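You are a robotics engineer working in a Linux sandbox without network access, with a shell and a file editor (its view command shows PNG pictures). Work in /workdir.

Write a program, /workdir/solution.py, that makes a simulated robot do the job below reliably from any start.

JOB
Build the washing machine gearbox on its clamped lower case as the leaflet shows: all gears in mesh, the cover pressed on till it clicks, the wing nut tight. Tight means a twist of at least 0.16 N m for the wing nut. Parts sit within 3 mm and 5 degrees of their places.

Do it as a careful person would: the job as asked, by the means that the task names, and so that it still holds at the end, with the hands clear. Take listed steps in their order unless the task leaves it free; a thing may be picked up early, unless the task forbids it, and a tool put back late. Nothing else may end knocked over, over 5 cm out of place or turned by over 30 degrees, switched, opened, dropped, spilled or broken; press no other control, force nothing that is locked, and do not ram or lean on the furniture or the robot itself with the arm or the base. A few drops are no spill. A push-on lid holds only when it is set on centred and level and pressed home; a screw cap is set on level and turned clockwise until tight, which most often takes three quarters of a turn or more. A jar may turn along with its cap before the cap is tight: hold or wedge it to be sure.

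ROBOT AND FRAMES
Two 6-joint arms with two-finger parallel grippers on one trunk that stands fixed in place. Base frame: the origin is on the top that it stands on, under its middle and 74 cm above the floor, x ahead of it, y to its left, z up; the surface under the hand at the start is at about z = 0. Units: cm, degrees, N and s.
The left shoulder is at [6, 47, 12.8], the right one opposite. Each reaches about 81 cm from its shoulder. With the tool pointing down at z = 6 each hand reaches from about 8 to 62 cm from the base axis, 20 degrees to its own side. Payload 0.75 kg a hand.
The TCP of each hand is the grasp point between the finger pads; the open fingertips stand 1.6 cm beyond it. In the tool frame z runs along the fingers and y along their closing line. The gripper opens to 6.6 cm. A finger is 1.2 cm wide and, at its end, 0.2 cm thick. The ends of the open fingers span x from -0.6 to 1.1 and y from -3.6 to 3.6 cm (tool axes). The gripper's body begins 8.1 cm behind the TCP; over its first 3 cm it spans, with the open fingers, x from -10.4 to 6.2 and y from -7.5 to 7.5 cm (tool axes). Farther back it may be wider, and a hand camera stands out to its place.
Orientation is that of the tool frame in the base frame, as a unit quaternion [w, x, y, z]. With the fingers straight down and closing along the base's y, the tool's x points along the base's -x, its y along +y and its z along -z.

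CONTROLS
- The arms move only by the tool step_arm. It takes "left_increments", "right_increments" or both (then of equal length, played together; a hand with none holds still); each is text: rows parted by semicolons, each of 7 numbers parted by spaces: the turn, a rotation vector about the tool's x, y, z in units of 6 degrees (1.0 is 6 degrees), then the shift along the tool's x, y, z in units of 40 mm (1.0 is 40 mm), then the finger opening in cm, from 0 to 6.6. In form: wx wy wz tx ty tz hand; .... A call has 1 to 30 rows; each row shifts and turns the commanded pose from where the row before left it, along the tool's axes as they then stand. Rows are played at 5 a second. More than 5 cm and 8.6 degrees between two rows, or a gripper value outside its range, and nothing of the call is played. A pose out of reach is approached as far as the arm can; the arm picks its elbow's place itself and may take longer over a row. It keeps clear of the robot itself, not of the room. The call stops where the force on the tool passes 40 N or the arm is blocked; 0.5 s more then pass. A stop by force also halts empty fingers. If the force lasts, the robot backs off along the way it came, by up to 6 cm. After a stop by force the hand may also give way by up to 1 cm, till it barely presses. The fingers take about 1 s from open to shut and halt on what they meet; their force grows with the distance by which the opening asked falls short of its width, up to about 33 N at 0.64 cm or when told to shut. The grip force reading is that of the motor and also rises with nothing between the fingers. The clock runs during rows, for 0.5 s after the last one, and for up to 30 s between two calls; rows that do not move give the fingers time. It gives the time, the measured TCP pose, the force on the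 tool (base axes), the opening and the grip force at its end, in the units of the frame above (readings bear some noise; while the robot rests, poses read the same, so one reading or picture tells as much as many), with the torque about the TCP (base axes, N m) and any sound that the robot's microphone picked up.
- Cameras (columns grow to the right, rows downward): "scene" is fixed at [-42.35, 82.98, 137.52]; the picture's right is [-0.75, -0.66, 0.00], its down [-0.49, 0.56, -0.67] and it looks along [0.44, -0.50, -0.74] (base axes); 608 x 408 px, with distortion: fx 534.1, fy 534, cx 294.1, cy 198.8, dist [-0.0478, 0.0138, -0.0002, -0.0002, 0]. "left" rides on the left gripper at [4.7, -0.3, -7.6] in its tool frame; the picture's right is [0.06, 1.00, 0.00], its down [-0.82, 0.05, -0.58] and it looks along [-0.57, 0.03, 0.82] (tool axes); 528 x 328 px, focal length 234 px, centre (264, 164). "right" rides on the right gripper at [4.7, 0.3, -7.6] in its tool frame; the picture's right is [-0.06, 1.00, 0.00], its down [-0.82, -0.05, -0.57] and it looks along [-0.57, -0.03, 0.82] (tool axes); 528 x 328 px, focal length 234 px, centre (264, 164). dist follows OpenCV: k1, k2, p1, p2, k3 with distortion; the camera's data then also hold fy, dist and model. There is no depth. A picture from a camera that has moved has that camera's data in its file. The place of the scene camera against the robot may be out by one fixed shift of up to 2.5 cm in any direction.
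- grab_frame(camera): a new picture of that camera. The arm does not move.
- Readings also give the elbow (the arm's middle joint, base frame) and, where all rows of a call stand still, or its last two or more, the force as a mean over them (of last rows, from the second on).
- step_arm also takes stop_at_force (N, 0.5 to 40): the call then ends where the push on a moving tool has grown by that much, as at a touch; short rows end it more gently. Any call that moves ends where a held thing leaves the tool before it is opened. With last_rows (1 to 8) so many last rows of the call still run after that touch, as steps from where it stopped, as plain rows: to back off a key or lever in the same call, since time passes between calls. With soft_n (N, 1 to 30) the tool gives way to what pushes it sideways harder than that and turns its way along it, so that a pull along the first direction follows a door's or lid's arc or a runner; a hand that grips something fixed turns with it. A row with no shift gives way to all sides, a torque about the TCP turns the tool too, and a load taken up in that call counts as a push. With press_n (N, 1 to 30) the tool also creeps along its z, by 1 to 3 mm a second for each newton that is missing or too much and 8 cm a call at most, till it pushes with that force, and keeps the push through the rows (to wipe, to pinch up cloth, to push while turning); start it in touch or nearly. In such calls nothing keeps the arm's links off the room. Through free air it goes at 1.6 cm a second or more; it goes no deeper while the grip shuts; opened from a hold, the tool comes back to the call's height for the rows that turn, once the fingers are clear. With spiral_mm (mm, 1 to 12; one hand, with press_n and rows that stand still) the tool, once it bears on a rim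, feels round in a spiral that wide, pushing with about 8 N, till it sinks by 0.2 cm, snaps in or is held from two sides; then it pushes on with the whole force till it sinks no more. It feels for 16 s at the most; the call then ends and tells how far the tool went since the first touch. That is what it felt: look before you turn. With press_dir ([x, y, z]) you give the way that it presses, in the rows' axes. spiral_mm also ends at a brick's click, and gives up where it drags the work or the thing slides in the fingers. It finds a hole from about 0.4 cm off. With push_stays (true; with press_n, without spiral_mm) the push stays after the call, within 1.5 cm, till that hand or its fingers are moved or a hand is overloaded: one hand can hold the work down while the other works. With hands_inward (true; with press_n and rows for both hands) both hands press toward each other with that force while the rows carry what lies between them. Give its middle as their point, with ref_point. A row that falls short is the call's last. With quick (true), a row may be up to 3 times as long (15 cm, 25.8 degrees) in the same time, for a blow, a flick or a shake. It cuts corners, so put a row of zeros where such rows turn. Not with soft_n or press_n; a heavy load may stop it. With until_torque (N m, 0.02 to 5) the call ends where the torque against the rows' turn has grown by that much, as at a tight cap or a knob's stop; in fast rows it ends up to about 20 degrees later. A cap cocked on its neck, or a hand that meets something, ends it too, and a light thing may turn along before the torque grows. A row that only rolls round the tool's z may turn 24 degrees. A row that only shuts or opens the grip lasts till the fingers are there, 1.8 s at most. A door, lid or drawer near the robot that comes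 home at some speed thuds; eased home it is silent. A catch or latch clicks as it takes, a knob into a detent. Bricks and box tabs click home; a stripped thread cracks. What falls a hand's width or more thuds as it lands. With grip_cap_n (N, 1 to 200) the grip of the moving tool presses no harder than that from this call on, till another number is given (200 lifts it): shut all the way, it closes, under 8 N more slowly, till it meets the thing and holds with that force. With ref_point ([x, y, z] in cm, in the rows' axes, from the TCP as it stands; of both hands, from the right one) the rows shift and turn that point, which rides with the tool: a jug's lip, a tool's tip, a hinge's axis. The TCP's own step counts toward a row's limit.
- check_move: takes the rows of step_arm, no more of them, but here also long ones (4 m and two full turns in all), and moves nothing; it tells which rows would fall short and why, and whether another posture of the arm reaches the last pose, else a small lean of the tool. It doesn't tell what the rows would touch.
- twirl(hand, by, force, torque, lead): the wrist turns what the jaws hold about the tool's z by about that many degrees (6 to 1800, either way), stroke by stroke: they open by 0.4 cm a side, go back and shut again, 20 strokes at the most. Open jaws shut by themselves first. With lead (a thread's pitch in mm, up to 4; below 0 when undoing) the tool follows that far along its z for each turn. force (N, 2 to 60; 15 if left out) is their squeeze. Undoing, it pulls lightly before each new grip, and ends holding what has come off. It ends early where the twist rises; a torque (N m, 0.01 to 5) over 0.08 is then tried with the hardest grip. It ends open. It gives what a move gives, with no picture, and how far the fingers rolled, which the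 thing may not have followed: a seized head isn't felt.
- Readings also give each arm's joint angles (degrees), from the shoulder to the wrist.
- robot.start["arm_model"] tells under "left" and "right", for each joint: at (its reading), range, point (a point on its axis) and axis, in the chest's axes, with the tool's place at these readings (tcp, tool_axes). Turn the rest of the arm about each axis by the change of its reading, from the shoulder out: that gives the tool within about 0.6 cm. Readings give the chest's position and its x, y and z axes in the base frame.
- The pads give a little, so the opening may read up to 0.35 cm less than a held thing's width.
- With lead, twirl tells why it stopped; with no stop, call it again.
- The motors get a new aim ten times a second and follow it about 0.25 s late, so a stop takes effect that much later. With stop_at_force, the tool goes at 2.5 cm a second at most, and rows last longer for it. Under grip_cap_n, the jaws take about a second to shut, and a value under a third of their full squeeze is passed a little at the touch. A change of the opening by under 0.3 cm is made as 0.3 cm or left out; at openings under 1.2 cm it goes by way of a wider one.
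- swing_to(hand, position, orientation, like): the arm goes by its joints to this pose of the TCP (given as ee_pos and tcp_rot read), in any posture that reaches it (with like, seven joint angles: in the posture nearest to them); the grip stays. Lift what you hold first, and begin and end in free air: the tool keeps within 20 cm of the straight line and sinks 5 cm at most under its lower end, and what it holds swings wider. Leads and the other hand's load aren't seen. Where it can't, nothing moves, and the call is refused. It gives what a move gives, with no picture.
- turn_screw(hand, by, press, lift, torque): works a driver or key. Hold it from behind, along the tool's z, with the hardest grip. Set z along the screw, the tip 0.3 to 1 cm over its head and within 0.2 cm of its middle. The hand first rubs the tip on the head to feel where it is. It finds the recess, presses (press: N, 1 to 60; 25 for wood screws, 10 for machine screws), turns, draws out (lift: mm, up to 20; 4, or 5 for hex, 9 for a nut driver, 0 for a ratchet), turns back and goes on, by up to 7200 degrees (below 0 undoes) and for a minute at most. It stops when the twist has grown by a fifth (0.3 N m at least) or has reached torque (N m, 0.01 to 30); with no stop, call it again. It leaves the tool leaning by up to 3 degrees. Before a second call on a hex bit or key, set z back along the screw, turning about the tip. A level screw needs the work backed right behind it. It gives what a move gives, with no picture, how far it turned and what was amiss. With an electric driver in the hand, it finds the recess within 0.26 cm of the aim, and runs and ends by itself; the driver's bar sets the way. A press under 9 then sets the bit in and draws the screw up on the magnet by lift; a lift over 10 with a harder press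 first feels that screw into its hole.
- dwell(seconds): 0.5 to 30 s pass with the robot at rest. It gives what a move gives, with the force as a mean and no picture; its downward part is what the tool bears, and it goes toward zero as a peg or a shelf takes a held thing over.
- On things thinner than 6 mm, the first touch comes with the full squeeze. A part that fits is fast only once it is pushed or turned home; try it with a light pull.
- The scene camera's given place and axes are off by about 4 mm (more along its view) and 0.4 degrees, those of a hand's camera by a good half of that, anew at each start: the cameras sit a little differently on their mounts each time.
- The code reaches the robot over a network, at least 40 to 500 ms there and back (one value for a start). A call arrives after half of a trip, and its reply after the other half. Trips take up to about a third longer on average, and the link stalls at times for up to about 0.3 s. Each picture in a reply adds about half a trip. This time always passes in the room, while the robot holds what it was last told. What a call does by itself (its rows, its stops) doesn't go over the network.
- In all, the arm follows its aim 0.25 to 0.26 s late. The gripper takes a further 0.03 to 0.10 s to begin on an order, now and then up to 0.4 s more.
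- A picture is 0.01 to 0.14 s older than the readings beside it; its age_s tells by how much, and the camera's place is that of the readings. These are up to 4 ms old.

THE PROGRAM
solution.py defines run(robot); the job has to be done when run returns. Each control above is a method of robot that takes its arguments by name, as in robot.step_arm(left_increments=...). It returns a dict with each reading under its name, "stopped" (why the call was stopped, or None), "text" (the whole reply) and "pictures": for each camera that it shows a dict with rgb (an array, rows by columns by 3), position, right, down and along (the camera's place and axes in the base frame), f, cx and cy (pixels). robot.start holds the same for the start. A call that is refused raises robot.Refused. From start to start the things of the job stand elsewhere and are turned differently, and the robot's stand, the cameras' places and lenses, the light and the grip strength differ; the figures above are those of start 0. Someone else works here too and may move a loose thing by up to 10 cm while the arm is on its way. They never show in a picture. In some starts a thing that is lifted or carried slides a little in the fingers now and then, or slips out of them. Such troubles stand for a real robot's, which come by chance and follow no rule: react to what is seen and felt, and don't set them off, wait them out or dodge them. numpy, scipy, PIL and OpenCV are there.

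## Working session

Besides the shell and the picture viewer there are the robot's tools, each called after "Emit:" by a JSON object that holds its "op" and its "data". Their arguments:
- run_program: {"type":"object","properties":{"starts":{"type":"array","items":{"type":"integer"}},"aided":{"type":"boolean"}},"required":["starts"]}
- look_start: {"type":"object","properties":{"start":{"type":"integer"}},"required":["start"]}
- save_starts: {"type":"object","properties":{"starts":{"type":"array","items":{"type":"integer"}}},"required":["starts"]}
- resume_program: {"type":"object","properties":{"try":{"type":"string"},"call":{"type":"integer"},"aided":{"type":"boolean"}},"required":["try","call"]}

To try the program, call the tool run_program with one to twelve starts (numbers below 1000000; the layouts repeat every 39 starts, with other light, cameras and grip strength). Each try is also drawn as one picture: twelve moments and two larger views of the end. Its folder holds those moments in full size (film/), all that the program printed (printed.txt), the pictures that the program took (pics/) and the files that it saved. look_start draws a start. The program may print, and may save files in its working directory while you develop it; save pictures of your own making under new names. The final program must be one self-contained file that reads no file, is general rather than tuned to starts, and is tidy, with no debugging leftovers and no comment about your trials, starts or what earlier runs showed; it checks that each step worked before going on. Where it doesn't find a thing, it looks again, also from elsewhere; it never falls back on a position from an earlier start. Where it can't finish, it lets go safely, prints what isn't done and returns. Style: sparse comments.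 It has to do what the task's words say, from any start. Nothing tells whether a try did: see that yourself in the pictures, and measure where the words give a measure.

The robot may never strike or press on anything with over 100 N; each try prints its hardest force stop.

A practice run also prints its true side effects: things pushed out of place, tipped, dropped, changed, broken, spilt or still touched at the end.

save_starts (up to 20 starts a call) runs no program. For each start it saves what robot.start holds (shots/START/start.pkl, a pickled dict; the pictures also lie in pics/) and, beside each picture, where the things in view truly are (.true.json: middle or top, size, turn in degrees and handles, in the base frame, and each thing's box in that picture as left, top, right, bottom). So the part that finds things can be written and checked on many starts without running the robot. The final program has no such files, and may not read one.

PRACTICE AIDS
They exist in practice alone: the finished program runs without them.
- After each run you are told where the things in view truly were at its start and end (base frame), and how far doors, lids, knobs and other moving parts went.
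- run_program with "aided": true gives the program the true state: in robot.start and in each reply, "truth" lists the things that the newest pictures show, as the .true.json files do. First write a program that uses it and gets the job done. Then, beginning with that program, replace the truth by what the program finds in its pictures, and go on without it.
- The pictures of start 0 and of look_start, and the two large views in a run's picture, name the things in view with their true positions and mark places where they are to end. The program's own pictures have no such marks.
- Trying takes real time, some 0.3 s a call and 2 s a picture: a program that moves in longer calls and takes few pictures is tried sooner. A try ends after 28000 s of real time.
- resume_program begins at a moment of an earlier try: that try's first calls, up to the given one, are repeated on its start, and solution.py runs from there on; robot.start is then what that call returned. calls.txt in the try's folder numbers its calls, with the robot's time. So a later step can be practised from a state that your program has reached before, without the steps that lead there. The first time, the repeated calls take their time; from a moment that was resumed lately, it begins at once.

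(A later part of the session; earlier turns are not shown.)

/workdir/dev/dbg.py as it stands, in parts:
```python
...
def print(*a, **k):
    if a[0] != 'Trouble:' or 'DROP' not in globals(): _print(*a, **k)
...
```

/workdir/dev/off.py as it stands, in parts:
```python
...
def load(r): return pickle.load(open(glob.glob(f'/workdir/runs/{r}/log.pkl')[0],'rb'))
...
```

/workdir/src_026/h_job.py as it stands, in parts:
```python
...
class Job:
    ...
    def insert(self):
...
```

Emit:
{"op": "run_program", "data": {"starts": [26,22], "aided": true}}

```text
start 26: the program ran to its end; ended at 1736 s after 718 calls; force stops 9, the hardest at 51 N; side effects: none; picture: runs/027_start26/film.png
truly, at the start (base frame, cm): planet carrier middle [38.4, 2.5, 1.6], turned -103.0 degrees; planet gear middle [29.0, 2.4, 1.2], turned 69.0 degrees; planet gear middle [23.0, 10.4, 1.2], turned 23.0 degrees; planet gear middle [21.6, -4.7, 1.2], turned -104.0 degrees; planet gear middle [16.0, 20.0, 1.2], turned 176.0 degrees; sun gear shaft middle [24.0, 16.8, 4.0], turned 77.0 degrees; ring gear middle [37.3, 22.2, 0.8], turned -162.0 degrees; belt pulley middle [12.4, -34.2, 1.1], turned 103.0 degrees; gearbox cover middle [38.4, -27.1, 1.4], turned 96.0 degrees; wing nut middle [36.9, -44.8, 1.1], turned 151.0 degrees; leaflet middle [59.1, -7.5, 13.3], turned -88.0 degrees; buzzer middle [37.7, 40.5, 1.8], turned -90.0 degrees; white relay middle [32.7, 41.7, 1.9], turned -90.0 degrees; control card middle [37.7, 46.0, 2.5], turned -90.0 degrees; ceramic fuse middle [27.7, 47.5, 2.1], turned -90.0 degrees; rectifier module middle [32.7, 48.0, 2.1], turned -90.0 degrees
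truly, at the end (base frame, cm): planet carrier middle [33.7, -11.0, 3.8], turned -90.0 degrees; planet gear middle [33.7, -7.9, 4.2], turned 121.0 degrees; planet gear middle [30.7, -11.0, 4.2], turned 121.0 degrees; planet gear middle [33.7, -14.0, 4.2], turned -178.0 degrees; sun gear shaft middle [33.7, -11.0, 7.0], turned 116.0 degrees; ring gear middle [33.7, -11.0, 3.8], turned 90.0 degrees; belt pulley middle [10.8, -35.0, 1.1], turned 106.0 degrees; gearbox cover middle [33.7, -11.0, 6.0], turned 90.0 degrees; wing nut middle [36.9, -44.8, 1.1], turned 151.0 degrees; rectifier module middle [32.7, 48.0, 2.1], turned -90.0 degrees; black film capacitor middle [37.7, 53.0, 2.5], turned -90.0 degrees; pink parts block middle [32.7, 47.5, 1.2], turned -90.0 degrees; blue can capacitor middle [32.7, 53.7, 2.4], turned -90.0 degrees; leaflet middle [58.8, 73.0, 13.3], turned -90.0 degrees; leaflet middle [59.1, -7.5, 13.3], turned -88.0 degrees
d
Trouble: the fingers did not close on the planet gear as they should
Trouble: the fingers did not close on the planet gear as they should
Trouble: the fingers did not close on the planet gear as they should
Trouble: the fingers did not close on the planet gear as they should
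Trouble: the fingers did not close on the planet gear as they should
Trouble: the fingers did not close on the planet gear as they should
Trouble: the fingers did not close on the planet gear as they should
Trouble: the right arm stopped: stopped in row 5 (right hand): the force on the tool passed its limit at 43 N (the readings are from after the stop); the commanded pose is now the measured one
Trouble: the right arm stopped: stopped in row 5 (right hand): the force on the tool passed its limit at 40 N (the readings are from after the stop); the commanded pose is now the measured one
Trouble: the right arm stopped: stopped in row 5 (right hand): the force on the tool passed its limit at 46 N (the readings are from after the stop); the commanded pose is now the measured one
Trouble: the right arm stopped: stopped in row 5 (right hand): the force on the tool passed its limit at 43 N (the readings are from after the stop); the commanded pose is now the measured one
Trouble: the right arm stopped: stopped in row 5 (right hand): the force on the tool passed its limit at 45 N (the readings are from after the stop); the commanded pose is now the measured one
Trouble: the right arm stopped: out of reach
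Trouble: the right arm stopped: stopped in row 5 (right hand): the force on the tool passed its limit at 41 N (the readings are from after the stop); the commanded pose is now the measured one
Trouble: the right arm stopped: stopped in row 5 (right hand): the force on the tool passed its limit at 45 N (the readings are from after the stop); the commanded pose is now the measured one
Trouble: the right arm stopped: out of reach
Trouble: the right arm stopped: out of reach
Trouble: the right arm stopped: stopped in row 5 (right hand): the force on the tool passed its limit at 44 N (the readings are from after the stop); the commanded pose is now the measured one
Trouble: the right arm stopped: stopped in row 5 (right hand): the force on the tool passed its limit at 51 N (the readings are from after the stop); the commanded pose is now the measured one
Giving up: too much has gone wrong
Not done: fitting the belt pulley, fitting the wing nut, tightening the wing nut
wall 1744 cpu 225 pics 174

start 22: the program ran to its end; ended at 1151 s after 507 calls; force stops 0; side effects: none; picture: runs/027_start22/film.png
truly, at the start (base frame, cm): planet carrier middle [19.1, -15.7, 1.6], turned 9.0 degrees; planet gear middle [10.6, -14.6, 1.2], turned 103.0 degrees; planet gear middle [19.4, 6.2, 1.2], turned 125.0 degrees; planet gear middle [25.8, -25.3, 1.2], turned -62.0 degrees; planet gear middle [20.6, -2.0, 1.2], turned 12.0 degrees; sun gear shaft middle [29.6, 0.7, 4.0], turned -59.0 degrees; ring gear middle [50.9, 22.5, 0.8], turned 127.0 degrees; belt pulley middle [13.5, -34.1, 1.1], turned -176.0 degrees; gearbox cover middle [39.5, -34.5, 1.4], turned -80.0 degrees; wing nut middle [35.1, -4.8, 1.1], turned -25.0 degrees; leaflet middle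 [58.7, -14.7, 13.3], turned -93.0 degrees; buzzer middle [37.7, 35.5, 1.8], turned -90.0 degrees; white relay middle [32.7, 36.7, 1.9], turned -90.0 degrees; control card middle [37.7, 41.0, 2.5], turned -90.0 degrees; rectifier module middle [32.7, 43.0, 2.1], turned -90.0 degrees; pink parts block middle [32.7, 42.5, 1.2], turned -90.0 degrees
truly, at the end (base frame, cm): planet carrier middle [33.7, -16.0, 3.8], turned -2.0 degrees; planet gear middle [33.9, -13.0, 4.2], turned 100.0 degrees; planet gear middle [30.7, -15.8, 4.2], turned 10.0 degrees; ring gear middle [33.7, -16.0, 3.8], turned 90.0 degrees; belt pulley middle [33.7, -16.0, 8.7], turned 147.0 degrees; gearbox cover middle [33.7, -16.0, 6.0], turned -90.0 degrees; wing nut middle [33.7, -16.0, 10.9], turned 29.0 degrees; control card middle [37.7, 41.0, 2.5], turned -90.0 degrees; buzzer middle [37.7, 35.5, 1.8], turned -90.0 degrees; black film capacitor middle [37.7, 48.0, 2.5], turned -90.0 degrees; rectifier module middle [32.7, 43.0, 2.1], turned -90.0 degrees; white relay middle [32.7, 36.7, 1.9], turned -90.0 degrees; blue can capacitor middle [32.7, 48.7, 2.4], turned -90.0 degrees; pink parts block middle [32.7, 42.5, 1.2], turned -90.0 degrees; leaflet middle [58.7, -14.7, 13.3], turned -93.0 degrees; leaflet middle [58.8, 68.0, 13.3], turned -90.0 degrees
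Trouble: a pose is beyond the right arm
The gearbox is built.
wall 1629 cpu 152 pics 119
```

```bash
cd /workdir && cp tmp/solution_026.py solution.py; grep -n "width\|grasp" runs/027_start26/say.txt | cut -c1-200 | head -24; echo; grep -n "width " runs/027_start26/say.txt | grep -v stage | awk '{print $NF}' | tr '\n' ' '; echo; awk '/checkpoint belt/{f=1} f' runs/027_start26/say.txt | cut -c1-220 | head -30; echo; grep -B6 -A6 TROUBLE runs/027_start22/say.txt | cut -c1-200
```

```text
9:[51 162s] grasp planet carrier right miss [0.11 0.17 0.74] q [ 67.  54.  45. -10.  68.  34.] {T [-0.37 -0.53  0.05] yaw 0 tilt 0/0.0 foot 0.0}
10:[52 164s] width 4.97
24:[93 253s] grasp planet gear right miss [0.06 0.   0.06] q [64. 48. 54. -0. 79. 23.] {T [-0.12 -0.26  0.03] yaw 14 tilt 0/0.7 foot 0.0}
25:[94 255s] width 3.20
29:[108 286s] grasp planet gear right miss [ 0.06 -0.04  0.03] q [ 65.  48.  55.  -2.  79. -35.] {T [ 0.15 -0.21  0.09] yaw 14 tilt 0/1.2 foot 0.0}
30:[109 288s] width 3.22
34:[127 329s] grasp planet gear right miss [0.21 0.13 0.78] q [64. 46. 56.  0. 77. 54.] {T [-0.16 -0.32  0.02] yaw 14 tilt 0/0.8 foot 0.0}
35:[128 331s] width 1.60
44:[154 388s] grasp planet gear right miss [-0.02 -0.09 -0.16] q [70. 28. 90. -1. 62.  7.] {T [ 0.17 -0.12  0.  ] yaw 14 tilt 0/0.0 foot 0.0}
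45:[155 390s] width 3.31
49:[171 425s] grasp planet gear right miss [ 0.01 -0.09  0.  ] q [ 71.  29.  89.  -1.  64. -22.] {T [ 0.06 -0.03  0.09] yaw 14 tilt 0/1.0 foot 0.0}
50:[172 427s] width 3.31
54:[190 466s] grasp planet gear right miss [0.14 0.2  0.73] q [70. 28. 89. -0. 63. 37.] {T [-0.12 -0.13  0.07] yaw 14 tilt 0/0.7 foot 0.0}
55:[191 468s] width 1.68
64:[212 515s] grasp planet gear right miss [ 0.01 -0.01  0.02] q [74. 56. 38. -3. 78. 14.] {T [-0.16 -0.43  0.4 ] yaw -5 tilt 16/0.0 foot -0.2}
65:[213 516s] width 2.83
69:[232 569s] grasp planet gear right miss [0.07 0.   0.07] q [ 73.  55.  41.   2.  78. -28.] {T [ 0.24 -0.17  0.14] yaw 14 tilt 0/1.2 foot 0.0}
70:[233 571s] width 3.31
74:[251 622s] grasp planet gear right miss [ 0.04  0.07 -0.11] q [75. 56. 39. -5. 79. 36.] {T [-0.08 -0.23  0.1 ] yaw 14 tilt 0/0.5 foot 0.0}
75:[252 623s] width 3.31
79:[272 678s] grasp planet gear right miss [ 0.01 -0.01  0.13] q [ 72.  59.  33.   5.  85. -59.] {T [ 0.3  -0.07  0.16] yaw 14 tilt 0/1.2 foot 0.0}
80:[273 680s] width 3.31
84:[294 736s] grasp planet gear right miss [0.07 0.22 0.72] q [ 71.  54.  43.   7.  78. 120.] {T [-0.2  -0.    0.19] yaw -15 tilt 1/1.2 foot 0.0}
85:[295 738s] width 1.59

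4.97 3.20 3.22 1.60 3.31 3.31 1.68 2.83 3.31 3.31 3.31 1.59 1.60 3.31 3.31 1.68 1.08 1.09 1.10 1.08 2.54 
[548 1342s] ==== checkpoint belt pulley
[548 1342s] plan belt pulley [ 12.45 -33.99] cost 2.8
[559 1368s] TEXT stopped in row 5 (right hand): the force on the tool passed its limit at 43 N (the readings are from after the stop); the commanded pose is now the measured one ['stops so far: 1, the hardest at 43 N', '
[559 1368s] TROUBLE the right arm stopped: stopped in row 5 (right hand): the force on the tool passed its limit at 43 N (the readings are from after the stop); the commanded pose is now the measured one
[560 1370s] TEXT None ['stops so far: 1, the hardest at 43 N']
[561 1371s] TEXT None ['stops so far: 1, the hardest at 43 N']
[562 1372s] TEXT None ['stops so far: 1, the hardest at 43 N']
[563 1374s] TEXT None ['stops so far: 1, the hardest at 43 N']
[564 1377s] TEXT None ['stops so far: 1, the hardest at 43 N']
[564 1377s] ==== checkpoint belt pulley
[564 1377s] plan belt pulley [ 12.28 -34.34] cost 4.1
[565 1379s] TEXT None ['stops so far: 1, the hardest at 43 N']
[566 1384s] TEXT None ['stops so far: 1, the hardest at 43 N']
[569 1389s] TEXT None ['stops so far: 1, the hardest at 43 N']
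[570 1395s] TEXT None ['stops so far: 1, the hardest at 43 N']
[572 1398s] TEXT None ['stops so far: 1, the hardest at 43 N']
[574 1401s] TEXT stopped in row 5 (right hand): the force on the tool passed its limit at 40 N (the readings are from after the stop); the commanded pose is now the measured one ['stops so far: 2, the hardest at 43 N', '
[574 1401s] TROUBLE the right arm stopped: stopped in row 5 (right hand): the force on the tool passed its limit at 40 N (the readings are from after the stop); the commanded pose is now the measured one
[575 1403s] TEXT None ['stops so far: 2, the hardest at 43 N']
[576 1404s] TEXT None ['stops so far: 2, the hardest at 43 N']
[577 1406s] TEXT None ['stops so far: 2, the hardest at 43 N']
[578 1407s] TEXT None ['stops so far: 2, the hardest at 43 N']
[579 1411s] TEXT None ['stops so far: 2, the hardest at 43 N']
[579 1411s] ==== checkpoint belt pulley
[579 1411s] plan belt pulley [ 12.01 -34.34] cost 4.1
[580 1412s] TEXT None ['stops so far: 2, the hardest at 43 N']
[581 1418s] TEXT None ['stops so far: 2, the hardest at 43 N']
[584 1422s] TEXT None ['stops so far: 2, the hardest at 43 N']
[585 1428s] TEXT None ['stops so far: 2, the hardest at 43 N']
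[587 1432s] TEXT None ['stops so far: 2, the hardest at 43 N']

[295 658s] plan belt pulley [ 13.85 -34.25] cost 3.3
[310 688s] grasp belt pulley right miss [0.03 0.12 0.12] q [ 56. -11. 147.   3.  61.   4.] {T [-0.32  0.15  0.  ] yaw -0 tilt 0/0.0 foot 0.0}
[311 690s] width 2.88
[313 692s] held 0.79 [ 0.2  -0.16 -0.02  0.01 -0.01 -0.01] {T [-0.25  0.08 -0.01] yaw -0 tilt 0/0.2 foot 1.4}
[316 700s] slid [24.09 -7.81 -1.52  0.24  0.72  0.1 ]
[316 700s] line up [0.66 0.29 0.66] {T [ 0.01 -0.27  0.  ] yaw -0 tilt 26/25.4 foot 9.4}
[316 700s] TROUBLE a pose is beyond the right arm
[325 717s] ==== checkpoint belt pulley
[325 717s] plan belt pulley [ 18.74 -15.19] cost 0.0
[338 743s] grasp belt pulley right miss [0.08 0.01 0.1 ] q [ 66.  10. 119.   2.  53.   2.] {T [-0.04 -0.01  0.  ] yaw 0 tilt 0/0.0 foot 0.0}
[339 744s] width 2.85
[341 747s] held 0.79 [ 0.32 -0.28  0.01 -0.   -0.02 -0.04] {T [-0.02 -0.    0.08] yaw 0 tilt 0/0.3 foot 1.5}
[344 753s] line up [-0.22  0.01  0.71] {T [ 0.01 -0.25 -0.02] yaw 0 tilt 1/0.1 foot 12.1}
```

```bash
cd /workdir && cat src/c_parts.py
```

```text
def box(x, y, z0, z1):
    return [[a, b, z] for a in (x, -x) for b in (y, -y) for z in (z0, z1)]


def add_teeth(s, count, root, tip, root_half, tip_half):
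    ridge = [[r, 0, z] for r in (root, tip) for z in (0, 1.6)]
    flanks = [[r, k * w, z] for r, w in ((root, root_half), (tip, tip_half))
              for k in (1, -1) for z in (0.4, 1.2)]
    for k in range(count):
        s.block(np.array(ridge + flanks) @ rz(360 * k / count).T, crease=100)


def case_shape(whole):
    s = Shape()
    s.tube(5.5, 1.6, 3.0, 4.38)
    s.tube(5.5, 1.6, 2.2, show='')
    s.circle(4.38, 2.2)
    s.tube(0.295, 2.85, 4.12)
    if whole:
        s.block(box(8.39, 6.38, 0.05, 0.95), crease=120)
        for k in (1, -1):
            s.tube(0.29, 3.0, 5.53, x=6.3 * k)
            s.block(np.add(box(1.0, 0.895, 0.95, 3.0), [6.2 * k, 0, 0]))
            s.line([7.2 * k, -0.5, 3.0], [7.2 * k, 0.5, 3.0])
            for j in (1, -1):
                s.circle(0.414, 1.16, 7.7 * k, 5.7 * j)
                s.line([5.6 * k, 0.895 * j, 3.0], [6.8 * k, 0.895 * j, 3.0])
    return s.done()


def drive_shape(whole):
    s = Shape(0.12)
    s.tube(0.295, 0.62, 1.89)
    if whole:
        s.block(box(0.818, 0.818, 0, 0.62), crease=60)
    return s.done()


def carrier_shape(whole):
    s = Shape(0.2)
    s.tube(4.2, 0, 0.78, 1.2, show='top foot side')
    if whole:
        s.square(0.824, 0.78)
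        for k in range(4):
            s.block(np.add(box(0.24, 1.3, 0, 0.78), [1.064, 0, 0]) @ rz(90 * k).T)
            s.tube(0.393, 0.78, 3.0, 0, *3.01 * heading(90 * k)[:2])
    return s.done()


def planet_shape(whole):
    s = Shape(0.12)
    s.tube(1.22, 0, 1.6, show='top foot')
    s.tube(0.9, 1.6, 2.4, 0.42, show='top side bore')
    s.circle(0.42, 0)
    if whole:
        add_teeth(s, 12, 1.0, 1.71, 0.24, 0.04)
    return s.done()


def sun_shape(whole):
    s = Shape(0.12)
    s.tube(1.22, 0, 1.6, show='top foot')
    s.tube(0.6, 1.6, 4.55)
    s.tube(0.392, 4.55, 6.8, show='side foot')
    s.tube(0.392, 6.8, 7.8, show='side foot')
    s.tube(0.325, 7.8, 8.0, show='top')
    s.circle(0.36, 0)
    if whole:
        add_teeth(s, 12, 1.0, 1.71, 0.25, 0.06)
    return s.done()


def blank(r, height, bore=0.0):
    """A disc that only hides what lies behind it."""
    s = Shape()
    s.tube(r, 0, height, bore, show='')
    return s.done()


def ears_shape(height):
    s = Shape(0.15)
    for x in (6.3, -6.3):
        s.tube(0.9, 0, height, 0.417, x, show='top side bore')
    return s.done()


def ring_shape(whole):
    s = Shape()
    s.tube(5.486, 0, 1.6, 4.774)
    if whole:
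        add_teeth(s, 36, 4.82, 4.3, 0.273, 0.097)
        for x in (6.3, -6.3):
            s.tube(0.897, 0, 1.6, 0.418, x)
    return s.done()


def cover_shape(whole):
    s = Shape(0.2)
    s.tube(5.485, 0, 1.3)
    s.tube(1.397, 1.3, 2.7, 0.619)
    if whole:
        for x in (6.3, -6.3):
            s.tube(0.9, 0, 0.7, 0.417, x)
        for a, y in itertools.product(range(30, 360, 60), (0.1, -0.1)):
            s.line(rz(a) @ [2.5, y, 1.35], rz(a) @ [4.8, y, 1.35])
    return s.done()


def pulley_shape(whole):
    s = Shape(0.2)
    s.tube(4.5, 0, 1.15, 3.385, show='top foot bore')
    s.tube(4.5, 0, 0.6, show='')
    s.circle(3.385, 0.6)
    s.tube(1.49, 0.6, 2.2, 0.412)
    return s.done()


def nut_shape(whole):
    s = Shape(0.12)
    s.tube(0.85, 0, 1.2, 0.42)
    if whole:
        wing = (0.68, 0.08), (1.3, 0.37), (2.05, 1.21), (2.05, 2.19), (1.43, 2.19), (0.68, 1.03)
        for k in (1, -1):
            s.block([[k * x, y, z] for x, z in wing for y in (0.168, -0.168)], crease=70)
    return s.done()


def finger_shape(width):
    """Both fingers in the tool frame; their outlines near the tips are the only edges."""
    s = Shape(0.1)
    blade = [[0.82, 0.04, 1.56], [-0.1, 0.04, 1.56], [0.82, 0.2, 1.56], [-0.1, 0.2, 1.56],
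             [2.03, 0.56, -4.05], [1.97, 2.6, -4.05], [-2.83, 0.72, -7.15], [-2.83, 2.8, -7.15],
             [1.57, 0.8, -7.15], [1.57, 2.9, -7.15]]
    profile = (2.03, -4.05), (2.62, -4.6), (2.77, -4.95), (2.67, -5.45), (2.32, -5.9), (1.87, -6.05)
    knuckle = [[x, y - 0.09 * z, z] for x, z in profile for y in (0.24, 2.03)]
    outline = [[-1.15, 0.31, -1.845], [-0.08, 0.04, 1.53], [0.82, 0.065, 1.57],
               [0.82, 0.2, 1.57], [1.34, 1.32, -1.0]]
    for k in (1, -1):
        a, b, c = ((np.array(v) + [0, width / 2, 0.26]) * [1, k, 1] for v in (blade, knuckle, outline))
        s.block(a)
        s.block(b)
        for i in (0, 1, 3):
            s.line(c[i], c[i + 1])
    return s.done()


class Kind:
    """period: its symmetry in degrees. least: the share of its edges that a sighting must show.
    faces: circles (radius, height) on its flat tops. tint: their log red/green, blue/green and
    brightness against the bench, and the spread of each."""

    def __init__(self, name, build, radius, height, period, least, faces, tint):
        self.name, self.radius, self.height, self.period, self.least = name, radius, height, period, least
        self.shape, self.round = build(True), build(False)
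        self.level, self.ears = faces[0][1], None
        self.skin = np.array([r * heading(a) + z * UP for r, z in faces for a in range(15, 360, 30)])
        self.around = np.array([(radius + 0.6) * heading(a) for a in range(0, 360, 20)])
        self.tint = np.reshape(tint, (2, 3))
        self.waists, self.rests = [], [(0, 0)]
        self.middle = self.shape.rows[:, 2].mean() * UP

    def handling(self, width, holds, seat, entries):
        """holds: fingertip places, each with the way the hand faces. seat: the height of its foot in
        the gearbox. entries: the heights above that at which it goes onto something."""
        self.width, self.holds, self.seat, self.entries = width, holds, seat, entries

    def righting(self, waists, tipping, sides):
        """waists: (width, height, facings, leans, depths) at which it can be held from any side.
        tipping: the tilt from which it falls back on its foot. sides: the tilts at which it lies still."""
        self.waists = waists
        self.rests = [(tilt, (tilt / 10) ** 2) for tilt in np.linspace(0, tipping, 4)]
        self.rests += [(tilt, 20 + tilt / 10) for tilt in sides]

    def lowest(self, T):
        return apply(T, self.shape.rows[:, :3])[:, 2].min()

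    def extent(self, T):
        """The upright cylinder round the part at T: x, y, radius, top."""
        P, middle = apply(T, self.shape.rows[:, :3]), apply(T, self.height / 2 * UP)[:2]
        return (*middle, norm(P[:, :2] - middle, axis=1).max(), P[:, 2].max())


def by_the_hub(z):
    return [(z * UP, a) for a in range(0, 360, 15)]


GREY = 0.5, 0.2, 0.3, 0.2, 0.2, 0.9
CASE = Kind('lower case', case_shape, 10.5, 5.4, 180, 0.62, [(4.95, 3.0), (3.0, 2.2)], GREY)
DRIVE = Kind('square drive', drive_shape, 1.2, 1.9, 90, 0.4, [(0.55, 0.62)], GREY)
CARRIER = Kind('planet carrier', carrier_shape, 4.2, 3.1, 90, 0.56, [(3.8, 0.78), (1.9, 0.78)],
               (0.65, -0.5, 0.3, 0.22, 0.35, 0.9))
PLANET = Kind('planet gear', planet_shape, 1.7, 2.4, 30, 0.39, [(0.65, 2.4)], (0.55, 0.05, 0.5, 0.2, 0.2, 0.5))
SUN = Kind('sun gear shaft', sun_shape, 1.7, 8.0, 30, 0.4, [(0.9, 1.6)], (0.45, 0.2, 0.0, 0.22, 0.2, 1.2))
RING = Kind('ring gear', ring_shape, 7.2, 1.6, 180, 0.4, [(5.13, 1.6)], (1.25, -0.45, -0.1, 0.5, 0.6, 1.0))
COVER = Kind('cover', cover_shape, 7.2, 2.7, 180, 0.62, [(5.0, 1.3), (3.0, 1.3)], GREY)
PULLEY = Kind('belt pulley', pulley_shape, 4.5, 2.2, 1, 0.58, [(4.0, 1.15), (1.0, 2.2)],
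              (0.5, 0.25, -0.75, 0.2, 0.2, 0.55))
NUT = Kind('wing nut', nut_shape, 2.1, 2.2, 180, 0.48, [(0.64, 1.2)], (0.7, -0.9, 0.1, 0.3, 0.65, 1.0))

RING.ears = [(ears_shape(1.6), frame()), (blank(5.6, 1.65, 4.3), frame())]
COVER.ears = [(ears_shape(0.7), frame()), (blank(5.6, 1.35), frame())]
CARRIER.handling(5.04, [(2.128 * heading(a) + 1.15 * UP, a + b) for a in range(45, 360, 90) for b in (0, 180)],
                 2.2, [1.95, 0.65])
PLANET.handling(1.77, by_the_hub(1.82), 3.0, [2.3])
SUN.handling(1.2, by_the_hub(3.0), 3.0, [2.4, 1.6])
RING.handling(1.19, [(4.89 * heading(a) + 0.55 * UP, a + 2 * wrap(a, 180)) for a in range(45, 360, 90)],
              3.0, [8.0, 1.6])
COVER.handling(2.79, [(1.6 * UP, 22.5 + a) for a in range(0, 360, 45)], 4.6, [6.4, 3.0])
PULLEY.handling(2.98, by_the_hub(1.0), 7.6, [3.4])
NUT.handling(1.7, [(0.35 * UP, 0), (0.35 * UP, 180)], 10.55, [0.45])
LEANS = range(-174, 181, 6)
PLANET.righting([(3.3, 0.8, range(15, 360, 30), LEANS, (0.5, 0.2))], 33, [90, 135])
SUN.righting([(1.2, 3.2, range(0, 360, 15), LEANS, (0.5, 0.2))], 24, [102])
NUT.righting([(4.1, 1.6, (90, 270), LEANS, (0.5, 0.2)), (1.7, 0.6, (0, 180), LEANS, (0.5, 0.2)),
              (4.0, 1.6, (73, 107, 253, 287), [a for a in LEANS if 54 <= abs(a) <= 126], (0.8, 0.6))], 35, [90])
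ORDER = [CARRIER] + [PLANET] * 4 + [SUN, RING, COVER, PULLEY, NUT]
KEYED = CARRIER, RING, COVER
KINDS = CASE, RING, COVER, PULLEY, CARRIER, PLANET, NUT, SUN
```

```bash
cd /workdir && cat src/f_bench.py && cat dev/show.py
```

```text
# ---------------------------------------------------------------- what stands where

class Thing:
    def __init__(self, kind, pose, slots, fallen):
        self.kind, self.pose, self.slots, self.fallen = kind, pose, slots, fallen
        self.evidence = 0.0

    def distance(self, p):
        return norm(self.pose[:2, 3] - p[:2])


class Bench:
    """A Kalman filter over the arms' errors and the places of the things on the bench."""

    UNMODELLED = np.diag([0.25, 0.25, 0.12, 0.035, 0.035, 0.06]) ** 2

    def __init__(self, arms):
        n = len(Arm.SPREAD)
        self.slots = {arm: n * k + np.arange(n) for k, arm in enumerate(arms)}
        self.covariance = np.diag(np.tile(Arm.SPREAD, len(arms)) ** 2)
        self.things = []

    def add(self, kind, T, spread=3.0, fallen=False):
        """A thing stands upright on the bench unless it has fallen."""
        pose = T if fallen else upright([*T[:2, 3], 0], yaw_of(T))
        thing = Thing(kind, pose, len(self.covariance) + np.arange(6), fallen)
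        self.covariance = np.pad(self.covariance, (0, 6))
        self.loosen(thing, spread, 10)
        self.things.append(thing)
        return thing

    def loosen(self, thing, shift, turn):
        free = np.array([thing.fallen, thing.fallen, 1, 1, 1, thing.fallen])
        self.covariance[thing.slots, thing.slots] += free * np.repeat([turn, shift], 3) ** 2

    def jacobian(self, view, T, thing=None):
        """How a thing at T would seem displaced in this view, for each entry of the state."""
        arm, J = view.arm, np.zeros((6, len(self.covariance)))
        for slot, e in zip(self.slots[arm], arm.error + 1e-3 * np.eye(len(arm.error))):
            J[:, slot] = gap(T, view.camera @ inv(arm.tool(view.q, e) @ arm.mount(e)) @ T) / 1e-3
        if thing:
            J[:, thing.slots] = np.kron(np.eye(2), T[:3, :3].T)
        return J

    def doubt(self, view, T, thing=None):
        J = self.jacobian(view, T, thing)
        return 2 * J @ self.covariance @ J.T + 4 * self.UNMODELLED

    def correct(self, view, J, surprise, noise):
        gain = self.covariance @ J.T @ inv(J @ self.covariance @ J.T + noise)
        change = gain @ surprise
        self.covariance = self.covariance - gain @ J @ self.covariance
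        self.covariance = (self.covariance + self.covariance.T) / 2
        slots = self.slots[view.arm]
        self.covariance[slots[:6], slots[:6]] += 0.015 ** 2
        for arm, slots in self.slots.items():
            arm.error = arm.error + change[slots]
        for thing in self.things:
            turn, shift = change[thing.slots].reshape(2, 3)
            thing.pose = frame(thing.pose[:3, 3] + shift, rot(turn) @ thing.pose[:3, :3])
        view.place()

    def update(self, view, thing, fit):
        """Take in a sighting. The fit's pose is brought in line with the corrected camera."""
        seen = inv(view.camera) @ fit.pose
        period = thing.kind.period
        thing.pose = thing.pose @ turned(period * np.round(yaw_of(inv(thing.pose) @ fit.pose) / period))
        J, surprise = self.jacobian(view, thing.pose, thing), gap(thing.pose, fit.pose)
        sight = inv(fit.pose) @ np.r_[view.eye, 1]
        blur = np.r_[0, 0, 0, sight[:3]] * 0.25 * norm(sight[:3]) / (view.f * min(thing.kind.radius, 5))
        noise = inv(fit.information / 2 + 1e-3 * np.eye(6)) + self.UNMODELLED + np.outer(blur, blur)

        def misfit():
            return surprise @ np.linalg.solve(J @ self.covariance @ J.T + noise, surprise)

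        note('update', kind=thing.kind.name, surprise=surprise, misfit=misfit()) #dbg
        if misfit() > 25 and thing.kind is not CASE:
            self.loosen(thing, 3, 30)
        self.correct(view, J, surprise, noise * max(1, misfit() / 12))
        thing.evidence += fit.score ** 2
        fit.pose = view.camera @ seen

    def sight_fingers(self, view):
        """The fingertips in the picture tell how the camera sits on its mount."""
        body, loose = [(view.fingers, frame())], np.diag([0.2, 0.2, 0.2, 0.4, 0.4, 0.4]) ** 2
        starts = [view.tool @ frame([0, 0, z]) for z in np.arange(-0.6, 0.7, 0.2)]
        fit = view.fit(body, view.search(body, starts, 30, False)[0], view.tool, loose, screened=False)
        note('fit', kind='fingers', fit=fit.__dict__.copy(), rel=gap(fit.pose, view.tool)) #dbg
        if fit.score > 0.55:
            J = np.eye(len(self.covariance))[self.slots[view.arm][6:12]]
            noise = inv(fit.information + inv(loose)) + np.diag([0.3, 0.3, 0.2, 0.04, 0.03, 0.05]) ** 2
            self.correct(view, J, gap(fit.pose, view.tool), noise)

    def check(self, view, kind, T, doubt):
        fit = view.match(kind, T, doubt)
        off = gap(T, fit.pose @ turned(-yaw_of(inv(T) @ fit.pose)))
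        stands = np.all(abs(off[[0, 1, 5]]) < 3 * np.sqrt(np.diag(doubt))[[0, 1, 5]] + [1, 1, 0.1])
        colour = view.coloured(kind, fit.pose)
        note('fit', kind=kind.name, fit=fit.__dict__.copy(), colour=colour, stands=stands, T=T, doubt=doubt) #dbg
        return fit if stands and fit.score > kind.least and colour > 0.3 else None

    def locate(self, view, thing):
        kind, T = thing.kind, thing.pose
        doubt = self.doubt(view, T, thing) + np.diag([0, 0, 0, 0.3, 0.3, 0.3 * thing.fallen]) ** 2
        if thing.fallen:
            body = [(kind.shape, frame())]
            starts = [T] + view.search(body, [T @ turned(a) for a in (-8, 0, 8)], 24)[:2]
            fit = max((view.fit(body, S, T, doubt) for S in starts), key=lambda f: f.score)
            note('fit', kind='fallen ' + kind.name, fit=fit.__dict__.copy()) #dbg
            fit = fit if fit.score > 0.8 * kind.least else None
        else:
            fit = self.check(view, kind, T, doubt)
        if fit:
            self.update(view, thing, fit)
        return fit

    def scan(self, view, kinds):
        """Find things of these kinds anywhere in the view, and enter them."""
        found = []
        for kind, place in view.candidates(kinds):
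            T = frame(place)
            slack = 0.3 + 0.08 * kind.radius
            fit = self.check(view, kind, T, self.doubt(view, T) + np.diag([0, 0, 90, slack, slack, 0]) ** 2)
            if fit and (not kind.ears or view.eared(kind, fit.pose) > 2):
                found.append((kind, fit, inv(view.camera) @ fit.pose))
        entered = []
        for kind, fit, seen in sorted(found, key=lambda f: -f[1].score - (f[0].radius > 3)):
            fit.pose = view.camera @ seen
            p = fit.pose[:3, 3]
            if any(t.distance(p) < 0.6 * (t.kind.radius + kind.radius) for t in entered):
                continue
            known = [t for t in self.things if t.kind is kind and t not in entered
                     and t.distance(p) < 1.7 + 2 * np.sqrt(np.diag(self.doubt(view, t.pose, t))[3:5].sum())]
            thing = min(known, key=lambda t: t.distance(p)) if known else self.add(kind, fit.pose)
            self.update(view, thing, fit)
            entered.append(thing)
        return entered
"""show.py RUN FROM TO [filter] [whole]: fits between two call numbers"""
import sys; sys.path.insert(0,'/workdir/dev')
from off import *
ims=[]; whole='whole' in sys.argv; a=[x for x in sys.argv[1:] if x!='whole']
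while a:
    run,lo,hi,flt=a[:4]; a=a[4:]
    for e in load(run):
        if e['tag']=='pic':
            pic=e
            if flt=='pic' and int(lo)<=e['n']<=int(hi):
                im=(255*(e['pic']['rgb'][::-1,::-1,::-1]/255.)**.75).astype(np.uint8).copy(); cv2.putText(im,'%s #%d'%(run,e['n']),(2,13),0,.45,(255,255,255),1); ims.append(im); whole=True
        if e['tag']=='fit' and int(lo)<=pic['n']<=int(hi) and (flt=='.' or flt in e['kind']):
            ims.append(draw(pic['pic']['rgb'],e['fit'],528 if whole else 260,'#%d %s %.2f %s %s'%(pic['n'],e['kind'][:12],e['fit']['score'],'%.1f'%e['colour'] if 'colour' in e else '','' if e.get('stands',1) else '!'),whole))
print(len(ims)); grid(ims[:24],min(len(ims),(3 if len(ims)>4 else 2) if whole else 6))
```

```bash
cd /workdir && cat src/d_view.py
```

```text
# ---------------------------------------------------------------- pictures

class Fit:
    """A pose, how well the picture pins it down, and the share of the model's edges that were found."""

    def __init__(self, pose, information=None, score=0.0, length=0.0):
        self.pose, self.information, self.score, self.length = pose, information, score, length


def pad(layers, reach):
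    return np.pad(layers, ((0, 0), (reach, reach), (reach, reach)))


class View:
    """One picture of a hand camera. A body is a list of shapes, each with its pose in the body."""

    def __init__(self, picture, arm):
        self.arm, self.q, self.width = arm, arm.q, arm.width
        self.f, self.centre = picture['f'], np.array([picture['cx'], picture['cy']]) - 0.5
        self.rgb = picture['rgb'].astype(np.float32)
        self.size = np.array(self.rgb.shape[1::-1])
        self.fingers = finger_shape(self.width)
        self.screens = []
        self.place()
        smooth = cv2.GaussianBlur(20 * np.sqrt(self.rgb + 10), (0, 0), 0.6)
        self.gx, self.gy = (cv2.Scharr(smooth, -1, *d) / 32 for d in ((1, 0), (0, 1)))
        xx, xy, yy = ((a * b).sum(2) for a, b in itertools.combinations_with_replacement((self.gx, self.gy), 2))
        self.faint = max(2.0, 2.6 * np.sqrt(np.percentile(xx + yy, 40)))
        strength = (xx + yy) / (xx + yy + (1.3 * self.faint) ** 2)
        shares = ((c * c * xx + 2 * c * s * xy + s * s * yy) / (xx + yy + 1e-3)
                  for c, s, _ in (heading(a).astype(np.float32) for a in range(0, 180, 15)))
        self.slants = np.stack([cv2.GaussianBlur(share ** 4 * strength, (0, 0), 1.0) for share in shares])
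        red, green, blue = np.log(cv2.GaussianBlur(self.rgb, (0, 0), 0.8) + 3).transpose(2, 0, 1)
        self.colour = np.dstack([red - green, blue - green, green])

    def place(self):
        self.tool = self.arm.tool(self.q)
        self.camera = self.tool @ self.arm.mount()
        self.eye = self.camera[:3, 3]

    def behind(self, body, T):
        """This view, with the body at T hiding what lies behind it."""
        view = copy.copy(self)
        view.screens = self.screens + [(shape, T @ at) for shape, at in body]
        return view

    def pixels(self, P):
        C = (P - self.eye) @ self.camera[:3, :3]
        return self.centre + self.f * C[..., :2] / np.maximum(C[..., 2:], 0.1)

    def on_level(self, uv, z):
        ray = np.concatenate([(uv - self.centre) / self.f, 1 + 0 * uv[..., :1]], -1) @ self.camera[:3, :3].T
        return self.eye + ray * (z - self.eye[2]) / np.minimum(ray[..., 2:], -0.05)

    def shows(self, P):
        uv = self.pixels(P)
        on = ((uv > 3) & (uv < self.size - 4)).all(1)
        for shape, T in [(self.fingers, self.tool)] + self.screens:
            on[on] = ~shape.hides(apply(inv(T), self.eye), apply(inv(T), P[on]), 0.15)
        return on

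    def outline(self, body, T, screened=True):
        """The body's edge points that show, in its frame, each with the piece of edge it stands for."""
        eye = apply(inv(T), self.eye)
        points, pieces = [], []
        for i, (shape, at) in enumerate(body):
            P, D, on = shape.edges(apply(inv(at), eye))
            P, D = apply(at, P), shape.step * D @ at[:3, :3].T
            for other, there in body[:i] + body[i + 1:]:
                on[on] = ~other.hides(apply(inv(there), eye), apply(inv(there), P[on]))
            if screened:
                on[on] = self.shows(apply(T, P[on]))
            points.append(P[on])
            pieces.append(D[on])
        return np.vstack(points), np.vstack(pieces)

    def project(self, P, D, T):
        uv = self.pixels(apply(T, P))
        along = self.pixels(apply(T, P + D)) - uv
        return uv, unit(along)[:, ::-1] * [-1, 1], np.minimum(norm(along, axis=1) / 4, 1)

    def crossings(self, uv, normal, sigma):
        """For each point, the way to the picture's edge across it, and how sure that is."""
        steps = np.arange(-np.ceil(6 * sigma) - 1, np.ceil(6 * sigma) + 2) / 2
        Q = (uv[:, None] + steps[:, None] * normal[:, None]).astype(np.float32)
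        gx, gy = (cv2.remap(g, Q[..., 0], Q[..., 1], cv2.INTER_CUBIC) for g in (self.gx, self.gy))
        nx, ny = normal.T[:, :, None, None]
        across, along = norm(gx * nx + gy * ny, axis=2), norm(gy * nx - gx * ny, axis=2)[:, 1:-1]
        a, b, c = across[:, :-2], across[:, 1:-1], across[:, 2:]
        peak = (b > a) & (b >= c)
        at = steps[1:-1] + 0.25 * peak * (a - c) / np.minimum(a - 2 * b + c, -1e-6)
        odds = peak * b ** 4 / (b ** 4 + self.faint ** 4)
        odds = odds * np.exp(-(2 * along / (b + 1e-6)) ** 2 - 0.5 * (at / sigma) ** 2)
        total = odds.sum(1)
        return (odds * at).sum(1) / (total + 1e-9), 1.3 * total / (total + 0.3)

    def votes(self, padded, P, D, T, reach):
        """How much of these edges meets the picture's, for each slide of up to reach pixels, and their sum."""
        uv, normal, weight = self.project(P, D, T)
        bins = np.round(bearing(normal.T) / 15).astype(int) % 12
        corner = np.clip(np.round(uv), 0, self.size - 1).astype(int)
        votes = np.zeros((2 * reach + 1,) * 2, np.float32)
        for k, (u, v), w in zip(bins, corner, weight.astype(np.float32)):
            votes += w * padded[k, v:v + 2 * reach + 1, u:u + 2 * reach + 1]
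        return votes, weight.sum()

    def search(self, body, poses, reach, screened=True):
        """The poses, each slid sideways by up to reach pixels to where it matches best; best first."""
        padded, found = pad(self.slants, reach), []
        for T in poses:
            P, D = self.outline(body, T, screened)
            if len(P) < 10:
                continue
            votes, total = self.votes(padded, P, D, T, reach)
            row, column = np.unravel_index(votes.argmax(), votes.shape)
            middle = apply(T, P.mean(0))
            shift = self.on_level(self.pixels(middle) + [column - reach, row - reach], middle[2]) - middle
            found.append((-votes.max() / (total + 2), frame(shift) @ T))
        return [T for _, T in sorted(found, key=first)]

    def pull(self, P, D, T, sigma):
        """What the picture's edges tell of a pose: information, its gradient, edges found, edges sought."""
        uv, normal, weight = self.project(P, D, T)
        way, sure = self.crossings(uv, normal, sigma)
        J = np.array([((self.pixels(apply(nudge(T, 1e-3 * e), P)) - uv) * normal).sum(1) for e in np.eye(6)]) / 1e-3
        weighted = J * weight * sure / sigma ** 2
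        self.drawn = uv, sure #dbg
        return weighted @ J.T, weighted @ way, weight @ sure, weight.sum()

    def fit(self, body, T, expected, covariance, sigmas=(2.2, 1.5, 1.0, 0.7, 0.6), screened=True, others=()):
        prior = inv(covariance)
        for k, sigma in enumerate(np.repeat(sigmas, 3)):
            if k % 4 == 0:
                outlines = [(view, *view.outline(body, T, screened)) for view in (self, *others)]
                if min(len(P) for _, P, _ in outlines) < 10:
                    return Fit(T)
            pulls = [view.pull(P, D, T, sigma) for view, P, D in outlines]
            information, gradient, found, sought = map(sum, zip(*pulls))
            T = nudge(T, np.linalg.solve(information + prior, gradient + prior @ gap(T, expected)))
        fit = Fit(T, information, found / (sought + 1), 4 * sought)
        fit.drawn = self.drawn #dbg
        return fit

    def eared(self, kind, T):
        """Ear edges that are found where this pose has them, less those that are not."""
        P, D = self.outline(kind.ears, T)
        if len(P) < 5:
            return 0.0
        uv, normal, weight = self.project(P, D, T)
        return weight @ (self.crossings(uv, normal, 0.8)[1] - 0.35)

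    def by_ears(self, kind, T, span=90):
        """Teeth and ribs repeat; only the ears tell how a ring or a cover is turned."""
        turns = [a for a in range(-120, 121, 10 if kind is RING else 60) if -span < a <= span]
        return T @ turned(max(turns, key=lambda a: self.eared(kind, T @ turned(a)) + 3 * (a == 0)))

    def match(self, kind, T, covariance):
        """Find a part near T: first its round edges, then how it is turned, then all of it."""
        spread = np.sqrt(np.r_[np.diag(covariance)[:3], np.diag(T[:3, :3] @ covariance[3:, 3:] @ T[:3, :3].T)])
        scale = self.f / norm(T[:3, 3] - self.eye)
        reach = int(np.clip(2.5 * max(spread[3:5]) * scale + 3, 6, 36))
        step = 1.5 * self.f / (scale ** 2 * kind.radius)
        depths = step * np.arange(-int(2 * spread[5] / step), int(2 * spread[5] / step) + 1)
        plain, whole = [(kind.round, frame())], [(kind.shape, frame())]
        turn = max(1.0, min(kind.period / 6, 110 / (scale * kind.radius)))
        span = min(kind.period / 2, max(15, 3 * spread[2]))
        fits = []
        for start in self.search(plain, [raised(T, dz) for dz in depths], reach)[:1]:
            start = self.fit(plain, start, T, covariance, (2.2, 1.2)).pose
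            spun = [start @ turned(a) for a in np.arange(-span, span, turn)]
            starts = self.search(whole, spun, 2)[:2] if span < 30 or not kind.ears else []
            for start in starts + (self.search(kind.ears, spun, 2)[:2] + [start] if kind.ears else []):
                Z = rz(yaw_of(inv(T) @ start))
                both = np.kron(np.eye(2), Z)
                loose = both.T @ covariance @ both + np.diag([0, 0, 25, 0, 0, 0])
                fits.append(self.fit(whole, start, T @ frame(R=Z), loose, (1.5, 1.0, 0.7, 0.6)))

        def merit(fit):
            if not kind.ears:
                return fit.score
            unexpected = abs(yaw_of(inv(T) @ fit.pose)) > 5 + spread[2]
            return fit.score + 0.02 * self.eared(kind, fit.pose) - 0.06 * unexpected

        return max(fits or [Fit(T)], key=merit)

    def bench_colour(self):
        """The commonest hue of the picture beside the fingers, and its brightness."""
        uv = np.mgrid[4:self.size[0] - 4:5, 4:self.size[1] - 4:5].reshape(2, -1).T
        uv = uv[self.shows(self.on_level(uv, 0))]
        colours = self.colour[uv[:, 1], uv[:, 0]]
        near = norm(colours[::20, None, :2] - colours[:, :2], axis=2) < 0.1
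        return np.median(colours[near[near.sum(1).argmax()]], axis=0)

    def likeness(self, tint):
        return np.exp(-0.5 * (((self.colour - self.arm.bench - tint[0]) / tint[1]) ** 2).sum(2) ** 2)

    def sample(self, layer, P):
        uv = np.clip(np.round(self.pixels(P)), 0, self.size - 1).astype(int)
        return layer[uv[..., 1], uv[..., 0]]

    def grid(self):
        return np.mgrid[0:self.size[1]:2, 0:self.size[0]:2][::-1].transpose(1, 2, 0)

    def clear(self):
        """1 for each pixel that the fingers leave free."""
        places = self.on_level(self.grid(), 0)
        return np.kron(self.shows(places.reshape(-1, 3)).reshape(places.shape[:2]), np.ones((2, 2), np.float32))

    def crisp(self):
        """1 at edges that are too sharp to be a shadow's."""
        fine = np.dstack([self.gx, self.gy])
        excess = norm(fine, axis=2) - 1.3 * norm(cv2.GaussianBlur(fine, (0, 0), 2), axis=2)
        return cv2.dilate(np.float32(excess > self.faint), np.ones((3, 3)))

    def strange(self, kind, bodies, area):
        """The edge maps without what lies outside an area of the bench, what is not this kind's colour,
        and what the bodies, each with its pose and a margin, account for."""
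        inside = np.kron(area(self.on_level(self.grid(), 0)), np.ones((2, 2), np.float32))
        keep = cv2.erode(self.clear() * inside, np.ones((9, 9)))
        if kind in (SUN, COVER):  # bare metal mirrors what is round it
            keep *= self.crisp()
        else:
            keep *= cv2.dilate(self.likeness(kind.tint * [[1, 1, 1], [1.5, 1.5, 2]]), np.ones((5, 5)))
        unknown = np.ones_like(keep)
        for body, T, margin in bodies:
            P, D = self.outline(body, T)
            ends = [np.round(self.pixels(apply(T, P + k * D))).astype(np.int32) for k in (-0.5, 0.5)]
            stroke = 2 + int(2 * margin * self.f / norm(T[:3, 3] - self.eye))
            cv2.polylines(unknown, list(np.stack(ends, 1)), False, 0.39 if kind is SUN else 0, stroke)
        return self.slants * keep * unknown

    def candidates(self, kinds):
        """Places on the bench that have a part's colour, with the bench's colour round them."""
        grid, clear = self.grid(), self.clear()
        bench = clear * self.likeness([[0, 0, -0.2], [0.25, 0.25, 1.2]])
        for kind in kinds:
            like = clear * self.likeness(kind.tint)
            skip = 1 if kind.radius < 3 else 2
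            places = self.on_level(grid[::skip, ::skip], kind.level).reshape(-1, 3) * [1, 1, 0]
            places = places[norm(places - self.eye, axis=1) < 2 * self.eye[2]]
            score = np.ones(len(places))
            for layer, points in ((like, kind.skin), (bench, kind.around)):
                hits, seen = self.sample(np.dstack([layer, clear]), places[:, None] + points).mean(1).T
                score = score * hits / np.maximum(seen, 0.6)
                places, score = places[score > 0.3], score[score > 0.3]
            for _ in range(6 if kind.radius < 3 else 2):
                if len(score):
                    best = places[score.argmax()]
                    self.colour_score = score.max() #dbg
                    yield kind, best
                    apart = norm(places - best, axis=1) > 1.3 * kind.radius
                    places, score = places[apart], score[apart]

    def coloured(self, kind, T):
        """The share of the part's top that has its hue; the hand's shadow may darken it, glare may bleach it."""
        P = apply(T, kind.skin)
        on = self.shows(P) & ~kind.shape.hides(apply(inv(T), self.eye), kind.skin)
        shade = 3 if norm(T[:3, 3] - self.eye) < 20 else 1
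        like = np.maximum(self.likeness(kind.tint * [[1, 1, 1], [1, 1, shade]]), 0.6 * (self.rgb.max(2) > 250))
        return self.sample(like, P[on]).sum() / max(on.sum(), len(on) / 3)
```

```bash
cd /workdir && cat > tmp/ff.py <<'E'
import sys; sys.path.insert(0,'/workdir/dev')
from off import *
L=load('027_start26')
for e in L:
    if e['tag']=='pic': n=e['n']
    if e['tag']=='view' and n<50: print(n,e['arm'],'w',e['width'],e['error'])
    if e['tag']=='fit' and e['kind']=='fingers' and n<50: print('   fingers %.2f'%e['fit']['score'],e['rel'])
E
python3 tmp/ff.py; python3 dev/show.py 027_start26 0 12 fingers whole
```

```text
5 right w 6.6 [0. 0. 0. 0. 0. 0. 0. 0. 0. 0. 0. 0. 0. 0. 0. 0. 0.]
   fingers 0.87 [-0.03 -0.18  0.85 -0.26  0.22  0.17]
7 right w 6.6 [-0.15 -0.94 -0.85  1.23  1.59 -0.34 -0.05 -0.05  0.48 -0.25  0.22  0.16 -0.08 -0.15 -0.08 -0.01  0.01]
   fingers 0.87 [ 0.15 -0.15  0.48 -0.01  0.01  0.02]
9 right w 6.6 [ 0.   -0.4  -2.21  1.08  2.26  0.25 -0.05 -0.13  0.65 -0.25  0.22  0.17  0.48 -0.05 -0.17  0.26 -0.  ]
   fingers 0.85 [ 0.15 -0.12  0.28 -0.01  0.01  0.01]
11 right w 6.6 [-0.27 -0.11 -2.35  0.82  2.11  0.17 -0.1  -0.16  0.72 -0.26  0.22  0.17  0.44  0.01 -0.17  0.22  0.01]
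   fingers 0.85 [ 0.21 -0.11  0.26 -0.01  0.01  0.  ]
14 left w 6.6 [0. 0. 0. 0. 0. 0. 0. 0. 0. 0. 0. 0. 0. 0. 0. 0. 0.]
   fingers 0.86 [ 0.04 -0.13 -0.4   0.15 -0.11  0.01]
16 left w 6.6 [ 2.02 -0.58  1.   -4.33  0.77  0.63  0.07 -0.05 -0.22  0.14 -0.11  0.01 -0.05 -0.09  0.09 -0.01 -0.  ]
   fingers 0.90 [-0.2   0.01 -0.18  0.01  0.   -0.02]
18 left w 6.6 [ 2.12 -0.72  1.3  -4.58  0.6   0.68  0.02 -0.05 -0.28  0.15 -0.1   0.   -0.11 -0.12  0.11 -0.1  -0.  ]
   fingers 0.85 [ 0.06 -0.01 -0.2   0.   -0.01 -0.  ]
20 left w 6.6 [ 2.12 -0.52  0.89 -4.82  0.92  0.6   0.03 -0.05 -0.33  0.15 -0.11  0.    0.02 -0.09  0.08  0.05 -0.02]
   fingers 0.86 [-0.03 -0.04 -0.12 -0.01 -0.01  0.02]
24 right w 6.6 [-0.35 -0.16 -2.2   0.75  2.03  0.27 -0.16 -0.21  0.76 -0.26  0.22  0.17  0.51  0.01 -0.13  0.4  -0.01]
27 right w 6.6 [-0.27 -0.34 -1.07  0.7   1.69  0.37 -0.21 -0.25  0.76 -0.26  0.23  0.16  0.46 -0.1  -0.47  1.    0.1 ]
30 right w 6.6 [-0.23 -0.39 -0.72  0.83  1.51  0.47 -0.08 -0.18  0.77 -0.25  0.22  0.16  0.53 -0.18 -0.56  1.16  0.13]
33 right w 6.6 [-0.18 -0.64 -0.34  0.82  1.25  0.51 -0.08 -0.14  0.77 -0.25  0.21  0.15  0.6  -0.11 -0.64  1.22  0.18]
40 right w 6.6 [-0.18 -0.64 -0.34  0.82  1.25  0.51 -0.08 -0.14  0.77 -0.25  0.21  0.15  0.6  -0.11 -0.64  1.22  0.18]
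43 right w 6.6 [-0.01 -0.38 -0.31  0.81  1.28  0.6  -0.14 -0.11  0.76 -0.24  0.21  0.15  0.12 -0.22 -0.75  1.3   0.16]
45 right w 6.6 [-0.02 -0.38 -0.3   0.82  1.25  0.6  -0.15 -0.08  0.76 -0.24  0.21  0.15  0.09 -0.22 -0.75  1.32  0.16]
47 right w 6.6 [-0.02 -0.4  -0.28  0.82  1.21  0.61 -0.17 -0.05  0.76 -0.24  0.21  0.15  0.12 -0.23 -0.75  1.29  0.16]
4
```

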